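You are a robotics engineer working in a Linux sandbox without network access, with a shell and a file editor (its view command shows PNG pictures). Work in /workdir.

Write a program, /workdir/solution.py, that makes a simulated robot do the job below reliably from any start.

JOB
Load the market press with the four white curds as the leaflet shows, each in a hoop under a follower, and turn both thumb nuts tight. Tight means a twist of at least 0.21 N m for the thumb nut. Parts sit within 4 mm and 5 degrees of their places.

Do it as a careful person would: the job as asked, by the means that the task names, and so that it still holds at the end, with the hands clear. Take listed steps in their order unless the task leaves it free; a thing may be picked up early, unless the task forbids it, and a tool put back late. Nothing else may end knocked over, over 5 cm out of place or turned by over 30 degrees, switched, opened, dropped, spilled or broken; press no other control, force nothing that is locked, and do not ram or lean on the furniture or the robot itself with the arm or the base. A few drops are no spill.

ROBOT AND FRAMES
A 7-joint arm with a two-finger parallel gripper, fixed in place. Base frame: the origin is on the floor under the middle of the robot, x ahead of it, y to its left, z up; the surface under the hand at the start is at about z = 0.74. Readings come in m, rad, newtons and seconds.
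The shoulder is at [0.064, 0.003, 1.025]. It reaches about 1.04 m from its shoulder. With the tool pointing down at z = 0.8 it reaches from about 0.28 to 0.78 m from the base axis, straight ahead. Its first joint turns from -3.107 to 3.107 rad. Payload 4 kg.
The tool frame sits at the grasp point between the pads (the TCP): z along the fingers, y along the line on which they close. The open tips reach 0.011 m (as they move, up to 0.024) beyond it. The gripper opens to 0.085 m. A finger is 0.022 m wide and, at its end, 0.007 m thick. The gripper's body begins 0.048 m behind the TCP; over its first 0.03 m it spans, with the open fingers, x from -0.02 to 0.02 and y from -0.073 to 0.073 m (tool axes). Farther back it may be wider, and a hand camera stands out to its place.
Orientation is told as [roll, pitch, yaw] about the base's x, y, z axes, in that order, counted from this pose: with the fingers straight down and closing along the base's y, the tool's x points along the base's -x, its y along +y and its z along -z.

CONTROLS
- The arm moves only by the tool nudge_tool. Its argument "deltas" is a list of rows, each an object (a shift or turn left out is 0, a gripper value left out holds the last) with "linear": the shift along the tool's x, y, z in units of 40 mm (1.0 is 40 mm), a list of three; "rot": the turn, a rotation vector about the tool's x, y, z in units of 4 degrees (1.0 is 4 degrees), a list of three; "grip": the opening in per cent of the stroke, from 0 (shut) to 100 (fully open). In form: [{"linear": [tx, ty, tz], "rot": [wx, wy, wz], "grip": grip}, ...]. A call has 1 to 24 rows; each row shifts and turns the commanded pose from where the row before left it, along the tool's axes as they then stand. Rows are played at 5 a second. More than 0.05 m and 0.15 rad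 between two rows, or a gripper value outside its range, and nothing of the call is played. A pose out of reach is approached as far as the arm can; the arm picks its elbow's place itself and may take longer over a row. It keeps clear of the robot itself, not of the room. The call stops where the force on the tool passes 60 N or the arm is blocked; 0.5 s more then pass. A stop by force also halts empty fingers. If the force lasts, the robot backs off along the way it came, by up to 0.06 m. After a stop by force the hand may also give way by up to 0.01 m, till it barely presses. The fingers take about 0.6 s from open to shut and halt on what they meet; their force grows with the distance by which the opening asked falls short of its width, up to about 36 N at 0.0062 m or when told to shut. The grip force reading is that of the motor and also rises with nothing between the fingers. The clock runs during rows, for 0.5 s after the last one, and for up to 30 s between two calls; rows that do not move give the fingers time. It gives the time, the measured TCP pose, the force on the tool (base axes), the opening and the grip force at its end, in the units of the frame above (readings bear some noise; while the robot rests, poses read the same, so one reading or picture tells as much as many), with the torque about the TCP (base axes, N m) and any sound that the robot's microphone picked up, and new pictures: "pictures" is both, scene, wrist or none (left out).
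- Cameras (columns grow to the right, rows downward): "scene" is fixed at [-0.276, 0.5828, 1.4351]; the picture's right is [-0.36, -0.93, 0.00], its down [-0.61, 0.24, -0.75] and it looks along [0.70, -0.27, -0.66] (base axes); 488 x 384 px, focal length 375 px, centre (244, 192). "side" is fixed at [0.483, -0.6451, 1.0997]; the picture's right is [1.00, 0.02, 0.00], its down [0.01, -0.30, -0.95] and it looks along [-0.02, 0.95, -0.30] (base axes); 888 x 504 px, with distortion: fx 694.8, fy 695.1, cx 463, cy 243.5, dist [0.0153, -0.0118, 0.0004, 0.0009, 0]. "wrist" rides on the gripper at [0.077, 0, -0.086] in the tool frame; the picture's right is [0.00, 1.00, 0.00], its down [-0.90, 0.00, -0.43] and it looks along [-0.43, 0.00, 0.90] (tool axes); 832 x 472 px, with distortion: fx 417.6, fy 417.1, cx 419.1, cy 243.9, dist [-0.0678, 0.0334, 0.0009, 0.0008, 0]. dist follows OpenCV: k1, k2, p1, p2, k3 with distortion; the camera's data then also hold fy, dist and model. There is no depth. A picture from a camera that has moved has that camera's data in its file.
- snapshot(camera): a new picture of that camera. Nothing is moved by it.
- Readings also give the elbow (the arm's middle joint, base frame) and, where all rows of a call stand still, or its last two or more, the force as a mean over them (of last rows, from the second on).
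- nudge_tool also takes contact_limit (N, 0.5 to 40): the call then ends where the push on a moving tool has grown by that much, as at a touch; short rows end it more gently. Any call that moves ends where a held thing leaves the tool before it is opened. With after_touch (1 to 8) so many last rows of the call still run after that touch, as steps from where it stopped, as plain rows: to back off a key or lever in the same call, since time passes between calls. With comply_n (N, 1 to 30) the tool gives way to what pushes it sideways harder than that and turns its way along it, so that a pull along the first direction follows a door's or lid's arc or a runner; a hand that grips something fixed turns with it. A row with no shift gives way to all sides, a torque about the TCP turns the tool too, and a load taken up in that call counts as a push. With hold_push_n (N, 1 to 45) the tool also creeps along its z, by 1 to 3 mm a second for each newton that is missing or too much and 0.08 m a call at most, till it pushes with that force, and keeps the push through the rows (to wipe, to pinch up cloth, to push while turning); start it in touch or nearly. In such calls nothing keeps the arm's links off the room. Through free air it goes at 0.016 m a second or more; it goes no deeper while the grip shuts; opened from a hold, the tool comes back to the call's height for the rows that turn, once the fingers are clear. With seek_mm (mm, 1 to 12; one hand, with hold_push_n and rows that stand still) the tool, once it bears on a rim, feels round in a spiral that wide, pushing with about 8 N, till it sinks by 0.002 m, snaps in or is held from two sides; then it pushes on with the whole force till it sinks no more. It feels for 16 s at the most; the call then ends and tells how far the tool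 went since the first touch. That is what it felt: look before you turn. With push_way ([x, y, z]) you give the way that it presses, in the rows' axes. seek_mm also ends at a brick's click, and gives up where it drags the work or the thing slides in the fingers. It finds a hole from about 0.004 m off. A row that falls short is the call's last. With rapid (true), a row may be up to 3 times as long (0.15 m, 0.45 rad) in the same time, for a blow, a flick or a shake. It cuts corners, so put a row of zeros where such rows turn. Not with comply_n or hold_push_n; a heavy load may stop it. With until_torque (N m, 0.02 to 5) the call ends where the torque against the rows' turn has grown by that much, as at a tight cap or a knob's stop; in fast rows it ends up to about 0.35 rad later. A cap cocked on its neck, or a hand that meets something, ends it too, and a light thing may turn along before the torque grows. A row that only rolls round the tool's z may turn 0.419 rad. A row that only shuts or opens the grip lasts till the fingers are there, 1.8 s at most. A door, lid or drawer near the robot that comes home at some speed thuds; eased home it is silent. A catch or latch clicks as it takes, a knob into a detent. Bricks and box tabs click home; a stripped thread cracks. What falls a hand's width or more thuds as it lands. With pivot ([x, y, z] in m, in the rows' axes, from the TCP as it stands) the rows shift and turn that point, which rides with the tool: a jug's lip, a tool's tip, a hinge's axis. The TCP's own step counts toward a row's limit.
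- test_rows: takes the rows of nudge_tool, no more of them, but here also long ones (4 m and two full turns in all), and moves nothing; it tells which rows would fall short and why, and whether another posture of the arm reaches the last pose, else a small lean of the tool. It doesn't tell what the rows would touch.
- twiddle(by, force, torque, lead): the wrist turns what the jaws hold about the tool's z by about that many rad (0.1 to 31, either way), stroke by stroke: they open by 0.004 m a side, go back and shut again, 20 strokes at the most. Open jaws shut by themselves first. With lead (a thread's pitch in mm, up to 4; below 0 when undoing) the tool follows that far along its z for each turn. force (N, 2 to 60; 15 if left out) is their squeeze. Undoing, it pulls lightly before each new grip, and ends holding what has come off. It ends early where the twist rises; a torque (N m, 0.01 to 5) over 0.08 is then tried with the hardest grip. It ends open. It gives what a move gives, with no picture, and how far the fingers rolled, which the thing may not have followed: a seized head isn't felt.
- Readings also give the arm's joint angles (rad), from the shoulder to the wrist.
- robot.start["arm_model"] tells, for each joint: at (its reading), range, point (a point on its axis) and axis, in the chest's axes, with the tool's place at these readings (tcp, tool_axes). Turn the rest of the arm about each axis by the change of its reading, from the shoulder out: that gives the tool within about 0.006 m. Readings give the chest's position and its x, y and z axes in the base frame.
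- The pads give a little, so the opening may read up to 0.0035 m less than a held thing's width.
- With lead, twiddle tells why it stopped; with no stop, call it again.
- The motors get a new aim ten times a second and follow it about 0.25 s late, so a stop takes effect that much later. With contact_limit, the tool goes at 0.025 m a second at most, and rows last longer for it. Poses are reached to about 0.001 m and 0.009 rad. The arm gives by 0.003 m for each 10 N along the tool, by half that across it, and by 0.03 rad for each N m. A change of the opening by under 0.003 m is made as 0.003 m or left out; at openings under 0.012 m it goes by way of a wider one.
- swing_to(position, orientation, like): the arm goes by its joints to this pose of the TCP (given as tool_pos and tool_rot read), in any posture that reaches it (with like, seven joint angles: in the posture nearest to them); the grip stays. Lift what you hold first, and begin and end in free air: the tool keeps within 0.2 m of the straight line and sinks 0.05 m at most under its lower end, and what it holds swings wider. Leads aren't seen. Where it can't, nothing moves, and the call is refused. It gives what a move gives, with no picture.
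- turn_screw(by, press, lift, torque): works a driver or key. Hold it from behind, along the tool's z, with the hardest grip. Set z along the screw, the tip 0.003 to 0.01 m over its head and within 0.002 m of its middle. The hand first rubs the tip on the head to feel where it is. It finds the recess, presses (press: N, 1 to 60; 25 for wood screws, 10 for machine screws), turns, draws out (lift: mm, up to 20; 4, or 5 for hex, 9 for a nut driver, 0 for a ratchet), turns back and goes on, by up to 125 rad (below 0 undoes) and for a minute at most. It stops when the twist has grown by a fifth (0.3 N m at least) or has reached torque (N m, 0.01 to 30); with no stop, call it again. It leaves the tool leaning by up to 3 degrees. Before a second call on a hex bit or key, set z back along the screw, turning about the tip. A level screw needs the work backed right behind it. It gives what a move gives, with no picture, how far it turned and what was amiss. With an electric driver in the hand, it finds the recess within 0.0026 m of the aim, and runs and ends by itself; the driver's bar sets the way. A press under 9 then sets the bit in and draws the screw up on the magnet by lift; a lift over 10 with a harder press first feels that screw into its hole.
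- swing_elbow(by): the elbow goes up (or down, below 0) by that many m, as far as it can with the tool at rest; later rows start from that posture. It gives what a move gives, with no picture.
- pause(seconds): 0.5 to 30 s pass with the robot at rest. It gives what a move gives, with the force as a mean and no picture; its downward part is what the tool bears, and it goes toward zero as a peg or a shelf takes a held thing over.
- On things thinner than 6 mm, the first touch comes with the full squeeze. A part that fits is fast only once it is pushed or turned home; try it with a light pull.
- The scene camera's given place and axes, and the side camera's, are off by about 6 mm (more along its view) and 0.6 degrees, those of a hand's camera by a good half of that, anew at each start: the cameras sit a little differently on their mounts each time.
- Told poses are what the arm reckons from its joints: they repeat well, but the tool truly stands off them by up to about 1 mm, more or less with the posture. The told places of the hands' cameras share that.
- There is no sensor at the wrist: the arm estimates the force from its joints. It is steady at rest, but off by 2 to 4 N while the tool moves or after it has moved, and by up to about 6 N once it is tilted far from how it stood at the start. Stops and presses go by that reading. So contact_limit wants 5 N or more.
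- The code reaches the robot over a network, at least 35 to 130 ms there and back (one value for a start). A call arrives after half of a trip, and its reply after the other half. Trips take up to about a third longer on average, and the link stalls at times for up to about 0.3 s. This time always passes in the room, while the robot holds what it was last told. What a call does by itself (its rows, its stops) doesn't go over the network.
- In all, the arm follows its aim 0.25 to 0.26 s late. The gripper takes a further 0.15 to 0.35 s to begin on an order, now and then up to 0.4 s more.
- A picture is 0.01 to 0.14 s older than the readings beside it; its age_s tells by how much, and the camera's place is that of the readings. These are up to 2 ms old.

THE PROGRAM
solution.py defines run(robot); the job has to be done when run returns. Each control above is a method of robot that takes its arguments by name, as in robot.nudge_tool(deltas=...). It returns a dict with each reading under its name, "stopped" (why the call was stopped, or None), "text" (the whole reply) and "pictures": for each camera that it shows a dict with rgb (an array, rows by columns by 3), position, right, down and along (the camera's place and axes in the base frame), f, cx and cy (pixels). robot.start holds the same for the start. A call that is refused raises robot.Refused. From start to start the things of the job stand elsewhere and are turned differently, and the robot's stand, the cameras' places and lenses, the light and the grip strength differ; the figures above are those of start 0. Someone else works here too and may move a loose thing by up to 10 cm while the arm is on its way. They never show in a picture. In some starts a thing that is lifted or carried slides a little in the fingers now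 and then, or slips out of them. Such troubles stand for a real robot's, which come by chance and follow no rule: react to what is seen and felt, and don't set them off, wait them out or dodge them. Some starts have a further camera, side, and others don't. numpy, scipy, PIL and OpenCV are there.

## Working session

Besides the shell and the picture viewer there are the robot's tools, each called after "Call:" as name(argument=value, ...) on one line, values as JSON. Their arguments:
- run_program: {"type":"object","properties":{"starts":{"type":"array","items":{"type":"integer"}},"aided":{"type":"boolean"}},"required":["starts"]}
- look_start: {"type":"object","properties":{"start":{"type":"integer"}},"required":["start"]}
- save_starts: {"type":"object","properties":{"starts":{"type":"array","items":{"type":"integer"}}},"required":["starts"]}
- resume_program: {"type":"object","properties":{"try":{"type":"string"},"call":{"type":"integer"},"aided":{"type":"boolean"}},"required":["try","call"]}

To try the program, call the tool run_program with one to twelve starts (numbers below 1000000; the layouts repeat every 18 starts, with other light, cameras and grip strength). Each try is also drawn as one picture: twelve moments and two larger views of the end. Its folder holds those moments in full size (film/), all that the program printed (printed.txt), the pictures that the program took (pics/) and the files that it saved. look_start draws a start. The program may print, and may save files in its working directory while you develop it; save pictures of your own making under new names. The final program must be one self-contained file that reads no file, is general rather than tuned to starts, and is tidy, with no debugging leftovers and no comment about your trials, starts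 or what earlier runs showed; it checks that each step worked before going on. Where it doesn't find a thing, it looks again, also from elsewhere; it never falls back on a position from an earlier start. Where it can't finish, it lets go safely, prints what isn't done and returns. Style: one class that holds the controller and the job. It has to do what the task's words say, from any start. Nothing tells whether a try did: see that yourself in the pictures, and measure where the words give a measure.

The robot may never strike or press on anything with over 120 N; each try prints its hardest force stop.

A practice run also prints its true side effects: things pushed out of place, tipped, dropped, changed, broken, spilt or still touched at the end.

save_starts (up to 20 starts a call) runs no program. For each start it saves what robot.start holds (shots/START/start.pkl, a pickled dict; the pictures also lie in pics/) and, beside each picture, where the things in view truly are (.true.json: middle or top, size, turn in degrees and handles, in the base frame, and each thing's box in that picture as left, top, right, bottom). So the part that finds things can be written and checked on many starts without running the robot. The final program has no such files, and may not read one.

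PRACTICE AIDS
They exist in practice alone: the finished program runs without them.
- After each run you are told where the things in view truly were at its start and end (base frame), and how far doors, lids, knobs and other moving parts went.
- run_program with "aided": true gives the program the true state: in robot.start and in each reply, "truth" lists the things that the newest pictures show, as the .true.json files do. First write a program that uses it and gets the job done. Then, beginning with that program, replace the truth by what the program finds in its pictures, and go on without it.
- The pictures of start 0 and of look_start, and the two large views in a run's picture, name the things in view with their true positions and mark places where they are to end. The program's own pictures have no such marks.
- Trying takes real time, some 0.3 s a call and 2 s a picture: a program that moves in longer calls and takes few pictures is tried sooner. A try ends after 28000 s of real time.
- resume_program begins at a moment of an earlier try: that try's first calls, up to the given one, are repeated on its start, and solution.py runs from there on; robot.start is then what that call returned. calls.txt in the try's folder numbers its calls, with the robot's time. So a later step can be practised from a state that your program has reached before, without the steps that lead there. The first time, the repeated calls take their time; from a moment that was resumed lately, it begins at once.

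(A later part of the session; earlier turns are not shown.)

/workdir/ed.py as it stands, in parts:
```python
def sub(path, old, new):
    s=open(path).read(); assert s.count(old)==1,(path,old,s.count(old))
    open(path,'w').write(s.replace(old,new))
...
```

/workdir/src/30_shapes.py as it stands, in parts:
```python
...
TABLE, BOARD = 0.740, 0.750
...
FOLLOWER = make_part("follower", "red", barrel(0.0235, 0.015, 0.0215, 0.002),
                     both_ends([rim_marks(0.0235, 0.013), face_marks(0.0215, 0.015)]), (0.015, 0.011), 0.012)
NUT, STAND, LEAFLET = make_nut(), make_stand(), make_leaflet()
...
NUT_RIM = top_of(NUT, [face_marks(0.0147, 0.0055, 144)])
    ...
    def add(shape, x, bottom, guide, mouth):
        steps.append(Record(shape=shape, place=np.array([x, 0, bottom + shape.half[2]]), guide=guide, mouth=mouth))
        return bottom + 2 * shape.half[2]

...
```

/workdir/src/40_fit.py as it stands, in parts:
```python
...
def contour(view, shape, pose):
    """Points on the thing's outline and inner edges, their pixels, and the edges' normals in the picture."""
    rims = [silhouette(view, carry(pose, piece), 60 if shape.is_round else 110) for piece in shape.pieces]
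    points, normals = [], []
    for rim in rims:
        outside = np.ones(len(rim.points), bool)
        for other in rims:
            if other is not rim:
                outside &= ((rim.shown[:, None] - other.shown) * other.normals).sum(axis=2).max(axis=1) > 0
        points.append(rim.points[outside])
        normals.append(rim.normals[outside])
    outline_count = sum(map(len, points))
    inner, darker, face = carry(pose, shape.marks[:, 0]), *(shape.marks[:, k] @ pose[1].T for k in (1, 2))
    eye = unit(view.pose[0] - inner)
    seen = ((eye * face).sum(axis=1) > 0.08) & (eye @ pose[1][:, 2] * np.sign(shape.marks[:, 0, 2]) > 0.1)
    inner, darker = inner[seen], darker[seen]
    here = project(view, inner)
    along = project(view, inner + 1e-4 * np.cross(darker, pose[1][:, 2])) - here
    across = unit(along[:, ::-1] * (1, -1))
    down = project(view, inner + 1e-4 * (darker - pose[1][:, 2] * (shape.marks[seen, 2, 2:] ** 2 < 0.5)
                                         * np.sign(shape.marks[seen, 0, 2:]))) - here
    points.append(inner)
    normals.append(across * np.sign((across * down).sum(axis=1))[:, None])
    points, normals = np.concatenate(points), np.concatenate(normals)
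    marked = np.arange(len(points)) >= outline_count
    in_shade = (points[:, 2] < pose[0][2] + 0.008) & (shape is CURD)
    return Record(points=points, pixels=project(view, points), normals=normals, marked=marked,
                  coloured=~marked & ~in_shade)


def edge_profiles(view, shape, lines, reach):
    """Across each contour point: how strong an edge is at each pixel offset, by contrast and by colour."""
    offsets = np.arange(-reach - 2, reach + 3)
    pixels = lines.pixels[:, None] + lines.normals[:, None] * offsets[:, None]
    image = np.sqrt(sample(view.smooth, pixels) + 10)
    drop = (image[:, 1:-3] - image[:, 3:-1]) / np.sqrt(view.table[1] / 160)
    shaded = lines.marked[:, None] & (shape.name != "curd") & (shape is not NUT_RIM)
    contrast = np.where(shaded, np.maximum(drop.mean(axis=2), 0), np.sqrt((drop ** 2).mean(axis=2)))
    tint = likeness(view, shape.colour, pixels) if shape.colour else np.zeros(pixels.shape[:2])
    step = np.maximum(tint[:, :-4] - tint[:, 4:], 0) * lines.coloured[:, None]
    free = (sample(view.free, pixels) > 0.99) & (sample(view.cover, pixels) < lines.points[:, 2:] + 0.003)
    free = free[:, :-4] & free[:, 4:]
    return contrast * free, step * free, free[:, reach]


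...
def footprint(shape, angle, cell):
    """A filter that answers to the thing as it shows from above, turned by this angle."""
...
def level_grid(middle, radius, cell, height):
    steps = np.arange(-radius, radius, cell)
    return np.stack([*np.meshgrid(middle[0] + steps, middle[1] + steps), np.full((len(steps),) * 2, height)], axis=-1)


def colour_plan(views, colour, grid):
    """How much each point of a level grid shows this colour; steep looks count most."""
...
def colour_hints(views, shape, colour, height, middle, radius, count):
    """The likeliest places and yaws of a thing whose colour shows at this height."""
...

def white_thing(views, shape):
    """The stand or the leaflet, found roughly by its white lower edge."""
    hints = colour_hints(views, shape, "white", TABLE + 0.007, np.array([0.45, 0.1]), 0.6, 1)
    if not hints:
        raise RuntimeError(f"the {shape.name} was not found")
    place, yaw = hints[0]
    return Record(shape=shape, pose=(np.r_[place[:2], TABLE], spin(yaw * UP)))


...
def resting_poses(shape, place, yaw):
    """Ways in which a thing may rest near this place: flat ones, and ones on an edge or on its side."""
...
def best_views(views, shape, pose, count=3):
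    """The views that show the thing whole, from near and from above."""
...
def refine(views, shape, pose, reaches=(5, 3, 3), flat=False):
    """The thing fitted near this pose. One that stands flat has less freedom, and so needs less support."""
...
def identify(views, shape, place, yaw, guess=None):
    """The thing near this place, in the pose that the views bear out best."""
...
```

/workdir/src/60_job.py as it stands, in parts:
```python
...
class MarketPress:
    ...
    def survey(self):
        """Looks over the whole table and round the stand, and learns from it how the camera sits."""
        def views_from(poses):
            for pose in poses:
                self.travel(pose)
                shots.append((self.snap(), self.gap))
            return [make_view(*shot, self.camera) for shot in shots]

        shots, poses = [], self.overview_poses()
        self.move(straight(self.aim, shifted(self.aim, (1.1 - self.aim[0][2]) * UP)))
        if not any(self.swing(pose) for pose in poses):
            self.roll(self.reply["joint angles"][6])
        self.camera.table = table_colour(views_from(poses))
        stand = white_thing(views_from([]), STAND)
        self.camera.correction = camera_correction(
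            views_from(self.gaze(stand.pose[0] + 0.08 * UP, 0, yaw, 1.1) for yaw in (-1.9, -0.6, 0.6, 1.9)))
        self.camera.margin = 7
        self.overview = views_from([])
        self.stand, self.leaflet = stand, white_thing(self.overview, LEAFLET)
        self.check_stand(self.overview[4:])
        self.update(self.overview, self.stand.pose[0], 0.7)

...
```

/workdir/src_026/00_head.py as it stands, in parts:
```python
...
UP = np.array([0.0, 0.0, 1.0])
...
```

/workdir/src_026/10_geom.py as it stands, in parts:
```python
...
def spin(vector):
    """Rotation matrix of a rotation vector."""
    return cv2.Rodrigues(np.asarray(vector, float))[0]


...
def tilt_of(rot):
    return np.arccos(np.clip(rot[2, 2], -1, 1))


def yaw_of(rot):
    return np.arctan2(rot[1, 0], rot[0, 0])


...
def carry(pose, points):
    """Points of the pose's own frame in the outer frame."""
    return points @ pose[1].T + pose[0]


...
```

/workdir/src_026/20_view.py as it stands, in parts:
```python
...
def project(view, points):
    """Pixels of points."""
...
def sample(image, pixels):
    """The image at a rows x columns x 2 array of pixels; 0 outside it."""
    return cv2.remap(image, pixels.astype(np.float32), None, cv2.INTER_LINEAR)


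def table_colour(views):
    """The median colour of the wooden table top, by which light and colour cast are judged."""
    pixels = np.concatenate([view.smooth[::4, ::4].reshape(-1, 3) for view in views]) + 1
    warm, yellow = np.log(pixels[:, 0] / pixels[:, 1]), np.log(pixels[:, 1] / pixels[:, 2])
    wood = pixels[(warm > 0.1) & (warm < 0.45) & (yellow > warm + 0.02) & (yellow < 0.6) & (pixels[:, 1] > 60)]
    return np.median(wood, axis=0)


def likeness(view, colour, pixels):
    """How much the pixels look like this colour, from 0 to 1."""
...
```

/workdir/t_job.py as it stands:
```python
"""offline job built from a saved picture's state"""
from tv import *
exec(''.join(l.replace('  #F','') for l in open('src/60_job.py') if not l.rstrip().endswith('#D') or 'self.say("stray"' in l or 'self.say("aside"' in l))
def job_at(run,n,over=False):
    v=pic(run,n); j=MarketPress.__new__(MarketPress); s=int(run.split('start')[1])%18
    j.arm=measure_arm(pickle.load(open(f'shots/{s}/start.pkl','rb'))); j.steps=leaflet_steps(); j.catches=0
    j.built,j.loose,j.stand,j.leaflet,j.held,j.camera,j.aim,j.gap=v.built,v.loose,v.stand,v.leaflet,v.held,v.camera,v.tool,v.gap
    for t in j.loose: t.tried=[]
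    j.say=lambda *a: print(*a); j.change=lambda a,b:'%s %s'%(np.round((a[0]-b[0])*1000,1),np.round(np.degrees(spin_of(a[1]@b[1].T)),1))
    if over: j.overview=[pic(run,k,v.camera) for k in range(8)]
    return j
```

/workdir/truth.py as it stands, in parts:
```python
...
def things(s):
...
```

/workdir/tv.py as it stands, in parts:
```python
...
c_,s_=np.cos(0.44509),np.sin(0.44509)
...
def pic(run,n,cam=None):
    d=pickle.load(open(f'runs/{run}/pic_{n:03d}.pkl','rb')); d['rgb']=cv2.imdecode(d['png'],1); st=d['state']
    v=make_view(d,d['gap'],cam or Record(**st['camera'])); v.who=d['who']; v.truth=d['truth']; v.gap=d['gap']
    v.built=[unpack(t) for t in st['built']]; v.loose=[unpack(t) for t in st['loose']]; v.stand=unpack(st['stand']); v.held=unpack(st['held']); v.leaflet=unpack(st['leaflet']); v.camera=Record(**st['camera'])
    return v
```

View /workdir/v/a.png

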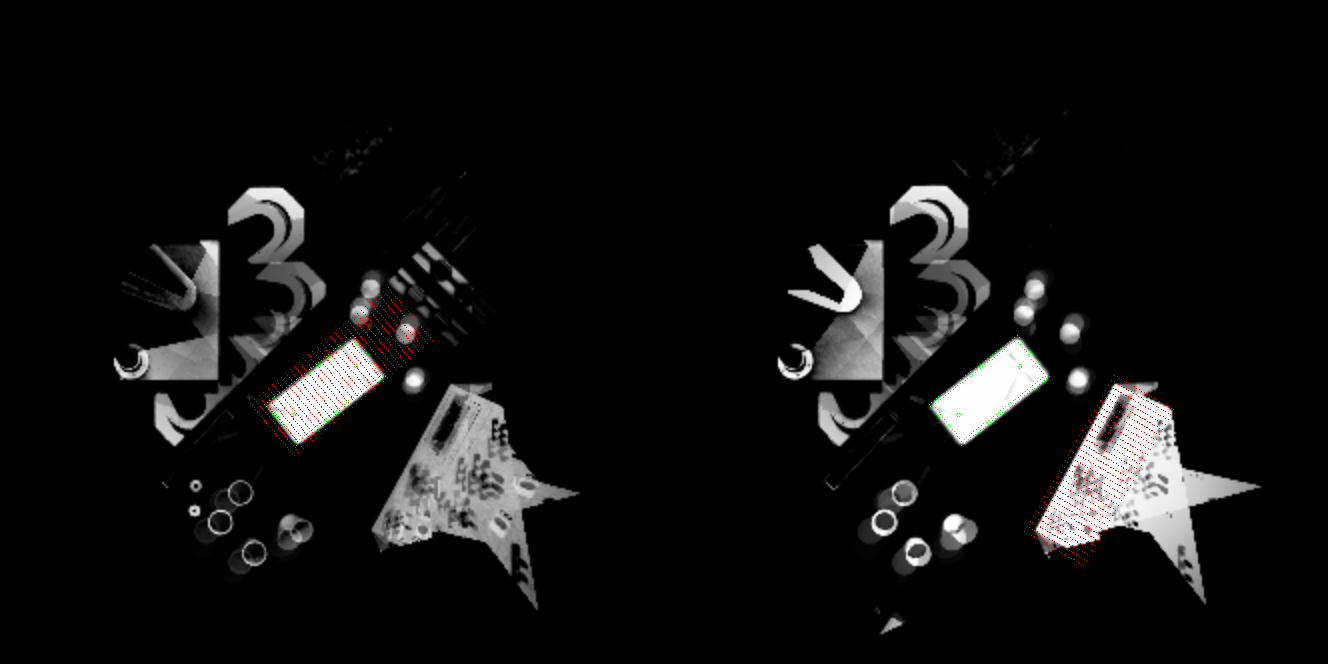

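View /workdir/v/b.png

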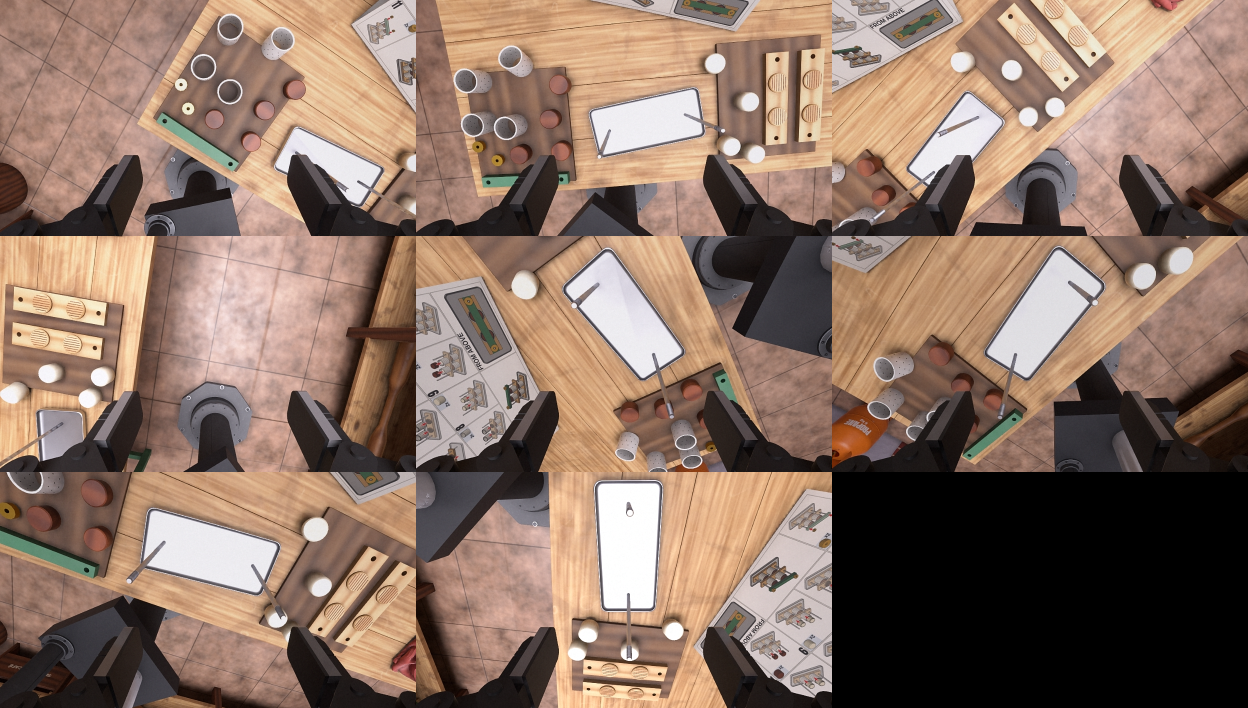

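```bash
cd /workdir; cat > t_lf2.py <<'E'
from t_job import *
import tv,sys
runs=sorted(r.split('/')[1] for r in glob.glob('runs/02[2367]_start*') if os.path.exists(r+'/pic_013.pkl'))
for run in runs:
    try: j=job_at(run,13,over=True)
    except Exception as e: print(run,'x',e); continue
    g=level_grid(np.array([0.45,0.1]),0.83,0.005,TABLE+0.007)
    p=colour_plan(j.overview,'white',g)
    def sc(shape,pose,p=p):
        a=cv2.filter2D(p,-1,footprint(shape,yaw_of(pose[1]),0.005)); c,r=np.round((pose[0][:2]-g[0,0,:2])/0.005).astype(int); return a[r-1:r+2,c-1:c+2].max()
    # colour at the leaflet's lower margin
    pts=carry(j.leaflet.pose,np.array([(x,0.012*np.cos(1.06),0.007+0.012*np.sin(1.06)) for x in np.linspace(-0.18,0.18,30)]))
    W=[]
    for v in j.overview:
        u=project(v,pts)[None]; f=sample(v.free,u)[0]>0.99
        lv=np.log((sample(v.smooth,u)[0][f]+4)/(v.table+4)); W.append(np.c_[lv[:,0]-lv[:,1]+0.26,lv[:,1]-lv[:,2]+0.36,lv[:,1]])
    W=np.concatenate(W)
    h=colour_hints(j.overview,LEAFLET,'white',TABLE+0.007,np.array([0.45,0.1]),0.6,6)
    hs=colour_hints(j.overview[:4],STAND,'white',TABLE+0.007,np.array([0.45,0.1]),0.6,3)
    print(run,int(run.split('start')[1])%18,j.leaflet.pose[0][:2],'warm,yel,light',np.median(W,axis=0),'leaf',[ (round(float(sc(LEAFLET,(a,spin(b*UP)))),2), round(float(np.linalg.norm((a-j.stand.pose[0])[:2])),2)) for a,b in h[:5]],'stand',[(round(float(sc(STAND,(a,spin(b*UP)))),2), round(float(np.linalg.norm((a-j.stand.pose[0])[:2])),2)) for a,b in hs])
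E
time python3 t_lf2.py
```

```text
022_start10 10 [0.64 0.5 ] warm,yel,light [ 0.08  0.1  -0.06] leaf [(0.93, 0.22), (0.67, 0.08), (0.62, 0.09), (0.61, 0.28), (0.62, 0.25)] stand [(0.96, 0.0), (0.53, 0.07), (0.38, 0.29)]
022_start11 11 [ 0.67 -0.08] warm,yel,light [0.06 0.09 0.12] leaf [(0.97, 0.23), (0.72, 0.07), (0.63, 0.31), (0.6, 0.08), (0.61, 0.28)] stand [(0.96, 0.0), (0.55, 0.07), (0.55, 0.07)]
022_start13 13 [0.5  0.55] warm,yel,light [0.07 0.09 0.04] leaf [(0.93, 0.17), (0.66, 0.07), (0.65, 0.36), (0.62, 0.26), (0.58, 0.19)] stand [(0.94, 0.0), (0.41, 0.22), (0.55, 0.06)]
022_start14 14 [0.65 0.08] warm,yel,light [0.08 0.1  0.08] leaf [(0.89, 0.24), (0.73, 0.09), (0.63, 0.08), (0.6, 0.26), (0.52, 0.32)] stand [(0.92, 0.0), (0.53, 0.06), (0.48, 0.1)]
022_start15 15 [0.64 0.44] warm,yel,light [0.08 0.11 0.08] leaf [(0.97, 0.27), (0.69, 0.1), (0.68, 0.07), (0.67, 0.1), (0.62, 0.29)] stand [(0.97, 0.0), (0.5, 0.33), (0.56, 0.07)]
022_start17 17 [0.62 0.52] warm,yel,light [0.08 0.11 0.03] leaf [(0.97, 0.19), (0.69, 0.09), (0.63, 0.07), (0.62, 0.23), (0.61, 0.26)] stand [(0.92, 0.01), (0.4, 0.27), (0.56, 0.06)]
022_start34 16 [ 0.65 -0.07] warm,yel,light [0.07 0.09 0.06] leaf [(0.91, 0.28), (0.69, 0.24), (0.68, 0.09), (0.66, 0.08), (0.62, 0.32)] stand [(0.96, 0.0), (0.55, 0.07), (0.52, 0.07)]
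022_start39 3 [ 0.66 -0.01] warm,yel,light [0.08 0.1  0.03] leaf [(0.97, 0.2), (0.68, 0.07), (0.68, 0.09), (0.61, 0.2), (0.61, 0.12)] stand [(0.98, 0.0), (0.54, 0.07), (0.56, 0.07)]
022_start4 4 [0.58 0.64] warm,yel,light [0.07 0.11 0.  ] leaf [(0.99, 0.25), (0.67, 0.08), (0.65, 0.09), (0.62, 0.26), (0.6, 0.12)] stand [(0.93, 0.0), (0.43, 0.31), (0.53, 0.07)]
022_start9 9 [0.7  0.02] warm,yel,light [0.07 0.09 0.09] leaf [(0.91, 0.17), (0.73, 0.09), (0.6, 0.5), (0.6, 0.22), (0.59, 0.12)] stand [(0.97, 0.0), (0.57, 0.06), (0.51, 0.08)]
023_start22 4 [0.58 0.64] warm,yel,light [ 0.07  0.07 -0.42] leaf [(0.98, 0.25), (0.68, 0.09), (0.66, 0.09), (0.61, 0.26), (0.5, 0.14)] stand [(0.93, 0.0), (0.54, 0.07), (0.45, 0.09)]
023_start24 6 [0.52 0.57] warm,yel,light [0.08 0.09 0.03] leaf [(0.98, 0.2), (0.7, 0.09), (0.63, 0.28), (0.61, 0.22), (0.62, 0.11)] stand [(0.97, 0.0), (0.47, 0.26), (0.54, 0.07)]
023_start28 10 [0.64 0.5 ] warm,yel,light [0.07 0.1  0.01] leaf [(0.94, 0.22), (0.67, 0.07), (0.63, 0.28), (0.62, 0.25), (0.6, 0.09)] stand [(0.95, 0.0), (0.53, 0.07), (0.36, 0.29)]
023_start30 12 [ 0.69 -0.02] warm,yel,light [0.07 0.09 0.06] leaf [(0.96, 0.19), (0.67, 0.07), (0.63, 0.18), (0.59, 0.09), (0.57, 0.67)] stand [(0.97, 0.0), (0.52, 0.07), (0.53, 0.07)]
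023_start31 13 [0.5  0.55] warm,yel,light [0.07 0.1  0.08] leaf [(0.94, 0.17), (0.66, 0.37), (0.66, 0.07), (0.62, 0.26), (0.59, 0.19)] stand [(0.95, 0.0), (0.41, 0.23), (0.55, 0.07)]
023_start33 15 [0.65 0.44] warm,yel,light [0.08 0.11 0.14] leaf [(0.97, 0.28), (0.69, 0.09), (0.68, 0.09), (0.63, 0.28), (0.61, 0.34)] stand [(0.97, 0.0), (0.52, 0.33), (0.56, 0.07)]
023_start35 17 [0.62 0.53] warm,yel,light [0.07 0.09 0.02] leaf [(0.98, 0.19), (0.7, 0.09), (0.64, 0.09), (0.62, 0.26), (0.62, 0.23)] stand [(0.93, 0.0), (0.39, 0.27), (0.41, 0.25)]
023_start36 0 [0.65 0.41] warm,yel,light [0.08 0.1  0.06] leaf [(0.97, 0.27), (0.66, 0.08), (0.64, 0.09), (0.63, 0.32), (0.61, 0.33)] stand [(0.94, 0.0), (0.52, 0.35), (0.53, 0.07)]
023_start37 1 [0.66 0.38] warm,yel,light [0.06 0.08 0.09] leaf [(0.97, 0.24), (0.69, 0.09), (0.61, 0.32), (0.61, 0.08), (0.62, 0.34)] stand [(0.96, 0.0), (0.52, 0.27), (0.5, 0.07)]
023_start38 2 [0.71 0.  ] warm,yel,light [0.08 0.11 0.04] leaf [(0.97, 0.22), (0.67, 0.08), (0.64, 0.08), (0.61, 0.29), (0.6, 0.49)] stand [(0.95, 0.0), (0.54, 0.07), (0.5, 0.3)]
023_start43 7 [0.49 0.52] warm,yel,light [0.07 0.1  0.06] leaf [(0.93, 0.22), (0.7, 0.09), (0.68, 0.07), (0.66, 0.25), (0.62, 0.29)] stand [(0.98, 0.0), (0.47, 0.29), (0.53, 0.07)]
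023_start52 16 [ 0.65 -0.06] warm,yel,light [0.07 0.1  0.05] leaf [(0.92, 0.28), (0.67, 0.09), (0.66, 0.08), (0.65, 0.31), (0.61, 0.24)] stand [(0.94, 0.0), (0.54, 0.07), (0.53, 0.07)]
026_start33 15 [0.65 0.44] warm,yel,light [0.08 0.12 0.15] leaf [(0.97, 0.28), (0.69, 0.1), (0.68, 0.07), (0.65, 0.11), (0.63, 0.28)] stand [(0.97, 0.0), (0.54, 0.33), (0.56, 0.07)]
026_start35 17 [0.62 0.52] warm,yel,light [0.07 0.09 0.04] leaf [(0.98, 0.19), (0.7, 0.09), (0.64, 0.09), (0.63, 0.22), (0.61, 0.26)] stand [(0.94, 0.0), (0.41, 0.27), (0.39, 0.25)]
026_start54 0 [0.65 0.41] warm,yel,light [0.07 0.09 0.11] leaf [(0.96, 0.27), (0.66, 0.08), (0.64, 0.09), (0.64, 0.53), (0.63, 0.29)] stand [(0.94, 0.0), (0.49, 0.35), (0.54, 0.07)]
026_start56 2 [0.71 0.01] warm,yel,light [0.07 0.09 0.05] leaf [(0.97, 0.22), (0.67, 0.08), (0.64, 0.08), (0.63, 0.52), (0.61, 0.23)] stand [(0.96, 0.0), (0.51, 0.3), (0.55, 0.07)]
026_start57 3 [ 0.65 -0.02] warm,yel,light [0.08 0.09 0.04] leaf [(0.95, 0.2), (0.68, 0.07), (0.68, 0.09), (0.62, 0.29), (0.58, 0.12)] stand [(0.98, 0.0), (0.57, 0.06), (0.55, 0.07)]
026_start59 5 [0.51 0.54] warm,yel,light [0.07 0.1  0.06] leaf [(0.95, 0.2), (0.65, 0.09), (0.61, 0.09), (0.61, 0.27), (0.61, 0.24)] stand [(0.95, 0.0), (0.43, 0.27), (0.53, 0.07)]
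026_start62 8 [0.59 0.44] warm,yel,light [0.06 0.08 0.05] leaf [(0.95, 0.18), (0.7, 0.09), (0.65, 0.08), (0.64, 0.25), (0.61, 0.23)] stand [(0.94, 0.0), (0.46, 0.25), (0.56, 0.07)]
026_start63 9 [0.7  0.02] warm,yel,light [0.07 0.1  0.13] leaf [(0.91, 0.17), (0.73, 0.08), (0.61, 0.22), (0.59, 0.63), (0.57, 0.46)] stand [(0.97, 0.0), (0.56, 0.06), (0.5, 0.08)]
026_start66 12 [ 0.69 -0.03] warm,yel,light [0.07 0.09 0.05] leaf [(0.94, 0.19), (0.67, 0.09), (0.61, 0.18), (0.61, 0.29), (0.61, 0.11)] stand [(0.96, 0.0), (0.53, 0.07), (0.51, 0.07)]
026_start68 14 [0.65 0.08] warm,yel,light [0.07 0.09 0.13] leaf [(0.92, 0.24), (0.74, 0.09), (0.64, 0.08), (0.63, 0.25), (0.61, 0.54)] stand [(0.93, 0.0), (0.48, 0.1), (0.53, 0.06)]
026_start69 15 [0.64 0.44] warm,yel,light [0.07 0.08 0.15] leaf [(0.97, 0.27), (0.69, 0.09), (0.68, 0.07), (0.65, 0.33), (0.64, 0.11)] stand [(0.97, 0.0), (0.55, 0.34), (0.55, 0.07)]
026_start71 17 [0.62 0.53] warm,yel,light [0.08 0.11 0.13] leaf [(0.98, 0.19), (0.69, 0.09), (0.63, 0.09), (0.62, 0.26), (0.61, 0.23)] stand [(0.94, 0.0), (0.52, 0.07), (0.41, 0.27)]
027_start35 17 [0.62 0.52] warm,yel,light [0.07 0.09 0.02] leaf [(0.98, 0.19), (0.7, 0.09), (0.64, 0.09), (0.63, 0.22), (0.61, 0.26)] stand [(0.93, 0.0), (0.39, 0.27), (0.41, 0.25)]
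027_start38 2 [0.71 0.  ] warm,yel,light [0.08 0.11 0.04] leaf [(0.97, 0.22), (0.67, 0.08), (0.64, 0.08), (0.61, 0.48), (0.61, 0.29)] stand [(0.96, 0.0), (0.5, 0.3), (0.54, 0.07)]
027_start54 0 [0.65 0.41] warm,yel,light [0.07 0.09 0.1 ] leaf [(0.97, 0.27), (0.67, 0.08), (0.64, 0.09), (0.63, 0.54), (0.63, 0.29)] stand [(0.94, 0.0), (0.49, 0.35), (0.54, 0.07)]
027_start59 5 [0.51 0.54] warm,yel,light [0.07 0.1  0.06] leaf [(0.95, 0.2), (0.65, 0.09), (0.61, 0.09), (0.62, 0.27), (0.61, 0.24)] stand [(0.95, 0.0), (0.43, 0.27), (0.53, 0.07)]
027_start62 8 [0.59 0.44] warm,yel,light [0.06 0.08 0.05] leaf [(0.95, 0.18), (0.7, 0.09), (0.65, 0.08), (0.64, 0.25), (0.61, 0.23)] stand [(0.94, 0.0), (0.46, 0.25), (0.56, 0.07)]
027_start72 0 [0.52 0.26] warm,yel,light [ 0.09  0.09 -0.06] leaf [(0.66, 0.09), (0.62, 0.09), (0.53, 0.27), (0.49, 0.32), (0.43, 0.17)] stand [(0.88, 0.0), (0.52, 0.07), (0.5, 0.06)]
027_start73 1 [0.66 0.38] warm,yel,light [0.07 0.1  0.14] leaf [(0.97, 0.24), (0.68, 0.09), (0.66, 0.49), (0.6, 0.09), (0.6, 0.35)] stand [(0.97, 0.0), (0.52, 0.27), (0.51, 0.07)]
027_start74 2 [0.71 0.  ] warm,yel,light [0.08 0.11 0.07] leaf [(0.97, 0.22), (0.67, 0.08), (0.65, 0.08), (0.61, 0.29), (0.59, 0.52)] stand [(0.96, 0.0), (0.55, 0.07), (0.49, 0.3)]
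027_start75 3 [ 0.66 -0.01] warm,yel,light [0.08 0.09 0.03] leaf [(0.96, 0.2), (0.68, 0.07), (0.67, 0.09), (0.62, 0.33), (0.62, 0.2)] stand [(0.98, 0.0), (0.55, 0.07), (0.55, 0.07)]
027_start76 4 [0.58 0.64] warm,yel,light [ 0.07  0.08 -0.34] leaf [(0.98, 0.25), (0.67, 0.09), (0.66, 0.09), (0.61, 0.26), (0.52, 0.51)] stand [(0.94, 0.0), (0.53, 0.07), (0.46, 0.09)]
027_start77 5 [0.51 0.55] warm,yel,light [0.07 0.1  0.07] leaf [(0.93, 0.2), (0.64, 0.07), (0.63, 0.39), (0.61, 0.09), (0.6, 0.24)] stand [(0.94, 0.0), (0.52, 0.07), (0.47, 0.08)]
027_start78 6 [0.52 0.57] warm,yel,light [0.07 0.09 0.01] leaf [(0.99, 0.2), (0.7, 0.09), (0.64, 0.28), (0.62, 0.11), (0.61, 0.22)] stand [(0.97, 0.0), (0.48, 0.26), (0.56, 0.07)]
real	0m46.380s
user	0m46.301s
sys	0m0.859s
```

```bash
cd /workdir; cat > t_tc.py <<'E'
from t_job import *
import tv,sys
runs=sorted(r.split('/')[1] for r in glob.glob('runs/02[2367]_start*') if os.path.exists(r+'/pic_013.pkl'))
done=set()
L={}
for run in runs:
    s=int(run.split('start')[1])
    if s in done: continue
    done.add(s)
    j=job_at(run,13,over=True)
    if s==72: j.leaflet=L[0]
    L[s%18]=j.leaflet
    px=np.concatenate([v.smooth[::4,::4].reshape(-1,3) for v in j.overview[:4]])+1
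    f=lambda p:np.stack([np.log(p[...,0]/p[...,1]),np.log(p[...,1]/p[...,2]),np.log(p[...,1])],-1)
    F=f(px); t0=j.camera.table; t=t0.copy()
    for _ in range(4):
        k=(np.abs(F-f(t))<(0.09,0.12,0.5)).all(axis=1); t=np.median(px[k],axis=0)
    pts=carry(j.leaflet.pose,np.array([(x,0.012*np.cos(1.06),0.007+0.012*np.sin(1.06)) for x in np.linspace(-0.18,0.18,30)]))
    W=[]
    for v in j.overview:
        u=project(v,pts)[None]; fr=sample(v.free,u)[0]>0.99
        W.append(sample(v.smooth,u)[0][fr])
    W=np.median(np.concatenate(W),axis=0)
    rel=lambda t:f(W+4)-f(t+4)+(0.26,0.36,0)
    print(s,t0,f(t0),'shifted',f(t)-f(t0),'share %.2f'%k.mean(),'leaflet',rel(t0),rel(t))
E
time python3 t_tc.py
```

```text
10 [217.84 174.51 132.86] [0.22 0.27 5.16] shifted [ 0.   -0.01 -0.02] share 0.30 leaflet [ 0.08  0.11 -0.06] [ 0.07  0.11 -0.04]
11 [142.06 108.43  75.24] [0.27 0.37 4.69] shifted [-0.  0.  0.] share 0.25 leaflet [0.06 0.09 0.12] [0.06 0.08 0.12]
13 [212.11 158.91 109.62] [0.29 0.37 5.07] shifted [ 0.  0. -0.] share 0.32 leaflet [0.07 0.09 0.04] [0.07 0.09 0.04]
14 [228.87 178.32 125.94] [0.25 0.35 5.18] shifted [ 0.  0. -0.] share 0.28 leaflet [0.07 0.1  0.08] [0.07 0.1  0.09]
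15 [203.42 163.18 118.92] [0.22 0.32 5.09] shifted [0. 0. 0.] share 0.27 leaflet [0.08 0.11 0.08] [0.08 0.11 0.08]
17 [226.3  178.88 132.32] [0.24 0.3  5.19] shifted [ 0.  0. -0.] share 0.25 leaflet [0.08 0.11 0.03] [0.08 0.11 0.04]
34 [176.31 142.32 104.51] [0.21 0.31 4.96] shifted [-0.  0.  0.] share 0.30 leaflet [0.08 0.1  0.06] [0.08 0.1  0.06]
39 [190.5  153.37 111.27] [0.22 0.32 5.03] shifted [ 0.  0. -0.] share 0.28 leaflet [0.08 0.1  0.03] [0.08 0.1  0.03]
4 [182.94 156.28 122.48] [0.16 0.24 5.05] shifted [-0.   -0.    0.01] share 0.31 leaflet [0.07 0.11 0.  ] [ 0.08  0.11 -0.  ]
9 [176.02 137.51  99.34] [0.25 0.33 4.92] shifted [ 0.  0. -0.] share 0.27 leaflet [0.07 0.09 0.09] [0.07 0.09 0.09]
22 [153.84 117.76  79.57] [0.27 0.39 4.77] shifted [0.   0.   0.01] share 0.26 leaflet [ 0.08  0.06 -0.42] [ 0.08  0.06 -0.42]
24 [206.7  160.76 117.42] [0.25 0.31 5.08] shifted [ 0.   -0.   -0.01] share 0.28 leaflet [0.08 0.09 0.03] [0.08 0.09 0.03]
28 [201.95 157.7  116.68] [0.25 0.3  5.06] shifted [ 0.   -0.   -0.01] share 0.29 leaflet [0.08 0.1  0.01] [0.07 0.1  0.02]
30 [193.06 148.28 104.55] [0.26 0.35 5.  ] shifted [0. 0. 0.] share 0.24 leaflet [0.07 0.1  0.06] [0.07 0.09 0.06]
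31 [199.96 164.82 127.72] [0.19 0.25 5.1 ] shifted [ 0. -0. -0.] share 0.32 leaflet [0.07 0.1  0.08] [0.07 0.1  0.08]
33 [229.25 180.47 131.33] [0.24 0.32 5.2 ] shifted [ 0.    0.   -0.02] share 0.28 leaflet [0.08 0.12 0.14] [0.08 0.11 0.16]
35 [184.8  142.34 103.44] [0.26 0.32 4.96] shifted [ 0. -0. -0.] share 0.25 leaflet [0.07 0.09 0.02] [0.07 0.1  0.03]
36 [210.89 161.81 117.48] [0.26 0.32 5.09] shifted [ 0. -0. -0.] share 0.31 leaflet [0.08 0.1  0.06] [0.08 0.1  0.07]
37 [167.66 126.29  87.87] [0.28 0.36 4.84] shifted [0. 0. 0.] share 0.29 leaflet [0.06 0.08 0.09] [0.06 0.08 0.09]
38 [212.06 169.55 124.8 ] [0.22 0.31 5.13] shifted [ 0.    0.   -0.01] share 0.32 leaflet [0.08 0.12 0.04] [0.08 0.11 0.05]
43 [185.03 154.51 120.63] [0.18 0.25 5.04] shifted [ 0. -0. -0.] share 0.32 leaflet [0.08 0.1  0.06] [0.08 0.1  0.06]
52 [202.51 162.82 117.6 ] [0.22 0.33 5.09] shifted [ 0.  0. -0.] share 0.31 leaflet [0.08 0.1  0.05] [0.08 0.1  0.06]
54 [195.66 155.89 115.  ] [0.23 0.3  5.05] shifted [-0. -0. -0.] share 0.30 leaflet [0.07 0.09 0.11] [0.07 0.09 0.11]
56 [212.09 159.07 109.12] [0.29 0.38 5.07] shifted [0. 0. 0.] share 0.30 leaflet [0.08 0.09 0.05] [0.08 0.09 0.05]
57 [189.55 140.81  98.37] [0.3  0.36 4.95] shifted [ 0.   -0.   -0.01] share 0.28 leaflet [0.07 0.09 0.04] [0.07 0.09 0.05]
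59 [170.4  135.   100.85] [0.23 0.29 4.91] shifted [ 0.   -0.   -0.01] share 0.31 leaflet [0.07 0.1  0.06] [0.07 0.11 0.06]
62 [195.27 148.21 108.23] [0.28 0.31 5.  ] shifted [ 0.   -0.01 -0.02] share 0.28 leaflet [0.06 0.08 0.05] [0.06 0.08 0.07]
63 [218.82 163.38 116.79] [0.29 0.34 5.1 ] shifted [ 0.   -0.   -0.02] share 0.27 leaflet [0.08 0.1  0.13] [0.07 0.1  0.15]
66 [169.42 130.89  89.36] [0.26 0.38 4.87] shifted [0.   0.01 0.01] share 0.24 leaflet [0.07 0.1  0.05] [0.07 0.09 0.04]
68 [171.09 131.81  92.56] [0.26 0.35 4.88] shifted [0. 0. 0.] share 0.29 leaflet [0.07 0.09 0.13] [0.07 0.09 0.13]
69 [184.99 144.56 103.17] [0.25 0.34 4.97] shifted [-0.    0.    0.01] share 0.26 leaflet [0.07 0.08 0.15] [0.07 0.08 0.15]
71 [209.3  163.93 118.96] [0.24 0.32 5.1 ] shifted [0. 0. 0.] share 0.26 leaflet [0.08 0.11 0.13] [0.08 0.11 0.13]
72 [228.32 185.69 144.31] [0.21 0.25 5.22] shifted [ 0.03  0.   -0.08] share 0.29 leaflet [ 0.12  0.13 -0.01] [0.09 0.12 0.07]
73 [216.17 171.15 130.25] [0.23 0.27 5.14] shifted [ 0.   -0.01 -0.02] share 0.30 leaflet [0.07 0.1  0.14] [0.07 0.11 0.15]
74 [215.43 172.46 128.02] [0.22 0.3  5.15] shifted [ 0.    0.   -0.01] share 0.30 leaflet [0.08 0.11 0.07] [0.08 0.11 0.08]
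75 [177.46 136.87 100.03] [0.26 0.31 4.92] shifted [ 0.   -0.   -0.02] share 0.28 leaflet [0.08 0.09 0.03] [0.08 0.09 0.05]
76 [180.66 140.02  93.67] [0.25 0.4  4.94] shifted [-0.    0.    0.02] share 0.26 leaflet [ 0.07  0.08 -0.34] [ 0.07  0.08 -0.35]
77 [200.72 153.9  110.11] [0.27 0.33 5.04] shifted [ 0.  0. -0.] share 0.25 leaflet [0.08 0.09 0.07] [0.08 0.09 0.08]
78 [173.83 137.27  99.94] [0.24 0.32 4.92] shifted [-0. -0.  0.] share 0.29 leaflet [0.07 0.09 0.01] [0.07 0.09 0.  ]
real	0m5.403s
user	0m5.350s
sys	0m0.237s
```

```bash
cd /workdir; cat ed.py; python3 - <<'E'
from ed import *
sub(V,'''    pixels = np.concatenate([view.smooth[::4, ::4].reshape(-1, 3) for view in views]) + 1
    warm, yellow = np.log(pixels[:, 0] / pixels[:, 1]), np.log(pixels[:, 1] / pixels[:, 2])
    wood = pixels[(warm > 0.1) & (warm < 0.45) & (yellow > warm + 0.02) & (yellow < 0.6) & (pixels[:, 1] > 60)]
    return np.median(wood, axis=0)
''','''    pixels = np.concatenate([view.smooth[::4, ::4].reshape(-1, 3) for view in views]) + 1
    warm, yellow, light = tones = np.log([pixels[:, 0] / pixels[:, 1], pixels[:, 1] / pixels[:, 2], pixels[:, 1]])
    wood = (warm > 0.1) & (warm < 0.45) & (yellow > warm + 0.02) & (yellow < 0.6) & (light > 4.1)
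    for _ in range(4):
        wood = (np.abs(tones.T - np.median(tones.T[wood], axis=0)) < (0.09, 0.12, 0.5)).all(axis=1)
    return np.median(pixels[wood], axis=0)
''')
sub(F,'''def white_thing(views, shape):
    """The stand or the leaflet, found roughly by its white lower edge."""
    hints = colour_hints(views, shape, "white", TABLE + 0.007, np.array([0.45, 0.1]), 0.6, 1)
    if not hints:
        raise RuntimeError(f"the {shape.name} was not found")
    place, yaw = hints[0]
    return Record(shape=shape, pose=(np.r_[place[:2], TABLE], spin(yaw * UP)))
''','''def white_thing(views, shape, known=()):
    """The stand or the leaflet, found roughly by its white lower edge, and away from the known things."""
    for place, yaw in colour_hints(views, shape, "white", TABLE + 0.007, np.array([0.45, 0.1]), 0.6, 6):
        if all(np.linalg.norm(place - thing.pose[0]) > 0.135 for thing in known):
            return Record(shape=shape, pose=(np.r_[place[:2], TABLE], spin(yaw * UP)))
    raise RuntimeError(f"the {shape.name} was not found")
''')
sub(J,'white_thing(self.overview, LEAFLET)','white_thing(self.overview, LEAFLET, [stand])')
E
grep -v TRUE runs/027_start73/log.txt | cut -c1-260 | grep -n -A25 "SPILLED follower" | head -70
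```

```text
def sub(path, old, new):
    s=open(path).read(); assert s.count(old)==1,(path,old,s.count(old))
    open(path,'w').write(s.replace(old,new))
def between(path, a, b, new):
    s=open(path).read(); assert s.count(a)==1,(a,s.count(a)); i=s.index(a); j=s.index(b,i) if b else len(s)
    open(path,'w').write(s[:i]+new+s[j:])
H,G,V,S,F,P,J=('src/'+n+'.py' for n in '00_head 10_geom 20_view 30_shapes 40_fit 50_plan 60_job'.split())
271:[395 567s] SPILLED follower rim [0.49  0.15  0.755]
272-[400 576s] pic 101
273-[403 580s] pic 102
274-[403 580s] seen curd [642 143 769] t0 0.94
275-[406 589s] pic 103
276-[409 592s] pic 104
277-[409 592s] seen thumb nut [269 497 760] t0 0.96; follower [327 440 763] t1 0.81; follower [280 357 765] t0 0.78; follower [394 540 765] t0 0.78; bar [204 328 750] t0 0.62
278-[409 592s] grasp follower 0.35 0.0171 0.07100000000000001 [ 1.025  0.517  0.785  0.027 -0.002  0.161] [-0.002  0.     0.022] [ 0.   -0.14  0.  ]
279-[411 601s] grip 0.071 0.0718 0.1
280-[413 602s] pic 105
281-[413 602s] close [ 0.5 -0.   1.5] [ 1.  -0.7 -0. ] 0.81 0.77
282-[417 607s] pic 106
283-[417 607s] between [ 0.2 -0.2 -0.1] [-0.   0.1  0. ] 0.61
284-[418 609s] grip 0.035 0.0464 34.0
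285-[420 610s] pic 107
286-[420 610s] shut [-0.8  0.1  0.7] [ 0.1 -0.1 -0. ] 0.51
287-[423 613s] pic 108
288-[423 613s] in hand [-0.   0.  -0.1] [-0. -0.  0.] 0.57 [ 0.344  0.151 22.356] 0.0464 33.6
289-[423 613s] release 0.05 0.0178 0.0007 [ 0.672  0.441  0.844 -0.5    0.065  0.122]
290-[426 617s] pic 109
291-[429 621s] pic 110
292-[429 621s] in hand [-0.  -0.1 -0. ] [ 0.1 -0.  -0. ] 0.65 [ 0.339  0.083 22.319] 0.0464 33.3
293-[429 621s] guide [ 0.4  0.5 -0. ] [0. 0. 0.] 0.71
294-[429 621s] error [ -79.    64.5 -165.2] [ -3.4   7.2 -28.8]
295-[433 626s] pic 111
296-[433 626s] in hand [0.  0.  0.1] [-0.   0.1  0. ] 0.59 [ 0.35   0.123 22.415] 0.0464 33.0
```

```bash
cd /workdir; grep -v TRUE runs/027_start75/log.txt | cut -c1-260 | grep -n -A12 "SPILLED follower" | head -40; cat zp.py
```

```text
297:[426 596s] SPILLED follower rim [0.66  0.27  0.755]
298-[431 605s] pic 109
299-[434 609s] pic 110
300-[434 609s] seen hoop [572 241 775] t19 0.90
301-[438 615s] pic 111
302-[441 618s] pic 112
303-[441 618s] seen thumb nut [371 347 760] t0 1.01; thumb nut [371 294 760] t0 0.92; bar [250 173 758] t13 0.91; follower [347 234 765] t0 0.81
304-[441 618s] grasp follower 0.43 0.032 0.07100000000000001 [ 0.682  0.372  0.787  0.014 -0.002  0.14 ] [-0.002  0.     0.022] [ 0.   -0.14  0.  ]
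305-[443 624s] grip 0.071 0.0712 0.1
306-[445 625s] pic 113
307-[445 625s] close [ 0.3 -0.2 -0. ] [-0.  0.  0.] 0.82 0.82
308-[449 631s] pic 114
309-[449 631s] between [-0.2  0.1  0.3] [-0.2  0.2  0. ] 0.68
"""zp.py RUN x,y,z halfwidth_m n... : crops about a point"""
from tv import *
run=sys.argv[1]; p=np.array([float(x) for x in sys.argv[2].split(',')]); hw=float(sys.argv[3]); ims=[]; size=400; cols=4
for a in sys.argv[4:]:
    if a[0]=='c': cols=int(a[1:]); continue
    v=pic(run,int(a)); x,y=project(v,p); w=hw*v.focal[0]/((p-v.pose[0])@v.pose[1][:,2])
    k=size/2/w; im=draw(v,[],k); x,y,w=int(np.clip(x,0,832)*k),int(np.clip(y,0,472)*k),size//2
    im=np.pad(im,((w,w),(w,w),(0,0)))[y:y+2*w,x:x+2*w].copy(); cv2.putText(im,a,(5,20),0,0.7,(0,255,255),2); ims.append(im)
cv2.imwrite('v/a.png',grid(ims,cols))
```

```bash
cd /workdir; python3 zp.py 027_start73 0.491,0.150,0.764 0.06 101 102 c2; cp v/a.png v/c.png; python3 zp.py 027_start75 0.663,0.273,0.764 0.06 109 110 c2; python3 -c "
import cv2,numpy as np
cv2.imwrite('v/a.png',np.vstack([cv2.imread('v/c.png'),cv2.imread('v/a.png')]))"
cat > t_lf3.py <<'E'
from t_job import *
for run,ns,p in (('027_start73',(101,102),(.491,.150,.764)),('027_start75',(109,110),(.663,.273,.764))):
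    V=[pic(run,n) for n in ns]; p=np.array(p)
    g=level_grid(p,0.06,0.002,0.776); pl=colour_plan(V,'red',g); a=cv2.filter2D(pl,-1,footprint(FOLLOWER,0,0.002)); print(a.max(), colour_hints(V,FOLLOWER,'red',0.776,p,0.15,7))
    t=identify(V,FOLLOWER,p,0.0); print(t.pose[0]*1000,np.degrees(tilt_of(t.pose[1])),t.score)
    for v in V:
        lv=np.log((sample(v.smooth,project(v,p+np.array([[0,0,0.0235],[0.008,0,0.022],[-0.008,0,0.022],[0,0.008,0.022],[0,-0.008,0.022]]))[None])[0]+4)/(v.table+4))
        print(np.c_[lv[:,0]-lv[:,1]+0.26,lv[:,1]-lv[:,2]+0.36,lv[:,1]])
E
python3 t_lf3.py
```

```text
0.8596534 [(array([0.49, 0.15, 0.78]), 0.0)]
[492.04 148.89 764.24] 79.95836980445762 0.42472076416015625
[[ 0.39  0.15 -0.64]
 [ 0.48  0.22 -0.76]
 [ 0.59  0.31 -0.89]
 [ 0.4   0.15 -0.63]
 [ 0.43  0.18 -0.7 ]]
[[ 0.36  0.13 -0.44]
 [ 0.37  0.14 -0.42]
 [ 0.57  0.29 -0.74]
 [ 0.32  0.13 -0.32]
 [ 0.42  0.16 -0.53]]
0.8486167 [(array([0.66, 0.27, 0.78]), 0.0)]
[662.8  271.81 763.95] 90.04675714841238 0.4243075222439236
[[ 0.46  0.19 -0.33]
 [ 0.55  0.31 -0.57]
 [ 0.49  0.24 -0.55]
 [ 0.5   0.22 -0.42]
 [ 0.44  0.2  -0.32]]
[[ 0.45  0.2  -0.38]
 [ 0.54  0.31 -0.64]
 [ 0.53  0.31 -0.65]
 [ 0.45  0.22 -0.39]
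 [ 0.44  0.19 -0.38]]
```

View /workdir/v/a.png

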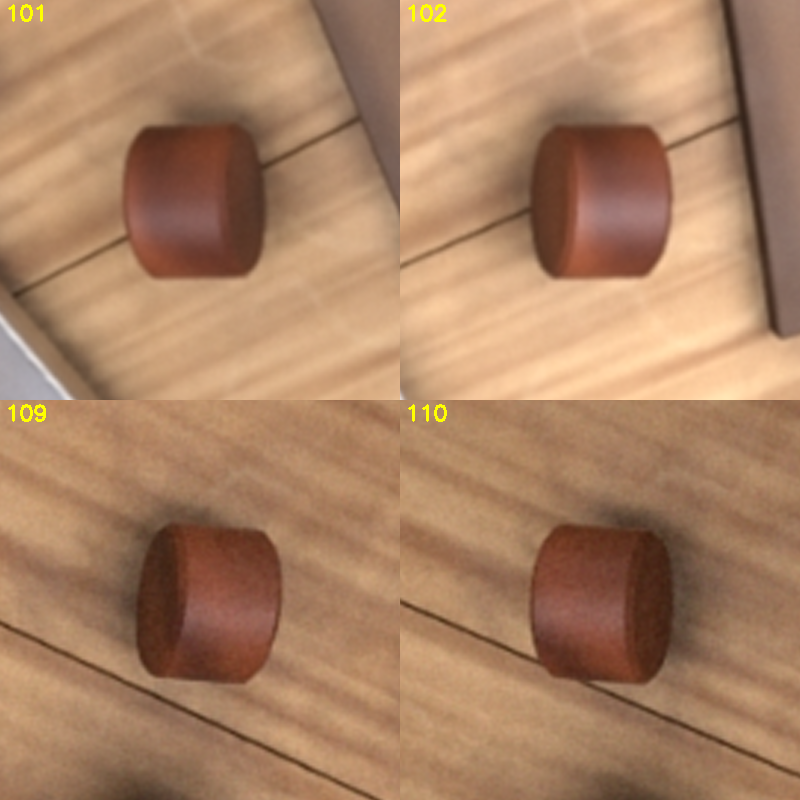

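```bash
cd /workdir; cat > t_lf4.py <<'E'
from t_job import *
import tv,inspect
src=open('src/40_fit.py').read()
def variant(k):
    s=src
    if k==1: s=s.replace('''shaded = lines.marked[:, None] & (shape.name != "curd") & (shape is not NUT_RIM)''','''shaded = lines.marked[:, None] & (shape.name != "curd") & (shape is not NUT_RIM) & lines.upright''').replace("marked=marked,","marked=marked,upright=abs(pose[1][2,2])>0.5,")
    if k==2: s=s.replace("    inner, darker = inner[seen], darker[seen]\n","    seen &= (abs(pose[1][2,2])>0.5) | (shape.name!='follower')\n    inner, darker = inner[seen], darker[seen]\n")
    if k==3: s=s.replace('''shaded = lines.marked[:, None] & (shape.name != "curd") & (shape is not NUT_RIM)''','''shaded = lines.marked[:, None] & (shape.name != "curd") & (shape is not NUT_RIM) & lines.upright''').replace("marked=marked,","marked=marked,upright=abs(pose[1][2,2])>0.5,").replace("    inner, darker = inner[seen], darker[seen]\n","    seen &= (abs(pose[1][2,2])>0.5) | (shape.name!='follower') | (np.arange(len(seen))%4==0)\n    inner, darker = inner[seen], darker[seen]\n")
    exec(s,tv.__dict__)
J={r:job_at(r,13,over=True) for r in ['027_start%d'%s for s in (35,38,59,62,73,75,76,77,78)]}
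for k in range(4):
    variant(k); print('variant',k)
    for run,ns,p in (('027_start73',(101,102),(.491,.150,.764)),('027_start75',(109,110),(.663,.273,.764))):
        V=[pic(run,n) for n in ns]; p=np.array(p)
        t=tv.identify(V,FOLLOWER,p,0.0); print('  lying',t.pose[0]*1000,round(np.degrees(tilt_of(t.pose[1]))),round(t.score,2))
    res=[]
    for r,j in J.items():
        for t in j.loose:
            if t.shape is FOLLOWER:
                V=best_views(j.overview,FOLLOWER,t.pose)
                odd=tv.resting_poses(FOLLOWER,t.pose[0],0.0)[1][6:]
                b=sorted((tv.refine(V,FOLLOWER,s,(10,7,5,3)) for s in odd),key=lambda x:-x.score)
                b=[tv.refine(V,FOLLOWER,x.pose) for x in b[:3]]; b=[x.score for x in b if abs(x.pose[1][2,2])<0.6]
                res.append((t.score,max(b+[0])))
    res=np.array(res); print('  standing min/mean',res[:,0].min(),res[:,0].mean(),'false lying max/mean',res[:,1].max(),res[:,1].mean(),'least margin',(res[:,0]-res[:,1]).min())
E
time python3 t_lf4.py
```

```text
variant 0
  lying [492.04 148.89 764.24] 80 0.42
  lying [662.8  271.81 763.95] 90 0.42
  standing min/mean 0.6002000017863948 0.7965420492109576 false lying max/mean 0.5998648666754002 0.49370477088938514 least margin 0.0003351351109945888
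variant 1
  lying [490.71 151.27 763.43] 90 0.69
  lying [662.81 271.84 763.93] 90 0.74
  standing min/mean 0.6002000017863948 0.7965420492109576 false lying max/mean 0.6638991492135184 0.6013511708470222 least margin 0.000309455685499227
variant 2
  lying [490.65 151.22 763.13] 90 0.77
  lying [662.78 271.81 763.96] 90 0.79
  standing min/mean 0.6002000017863948 0.7965420492109576 false lying max/mean 0.8477326287163629 0.7830528990207523 least margin -0.1121059048037395
variant 3
  lying [490.6  151.21 763.27] 90 0.76
  lying [662.81 271.82 764.  ] 90 0.77
  standing min/mean 0.6002000017863948 0.7965420492109576 false lying max/mean 0.7806421567315924 0.7094315438281005 least margin -0.050301984411726064
real	0m20.744s
user	0m20.177s
sys	0m0.747s
```

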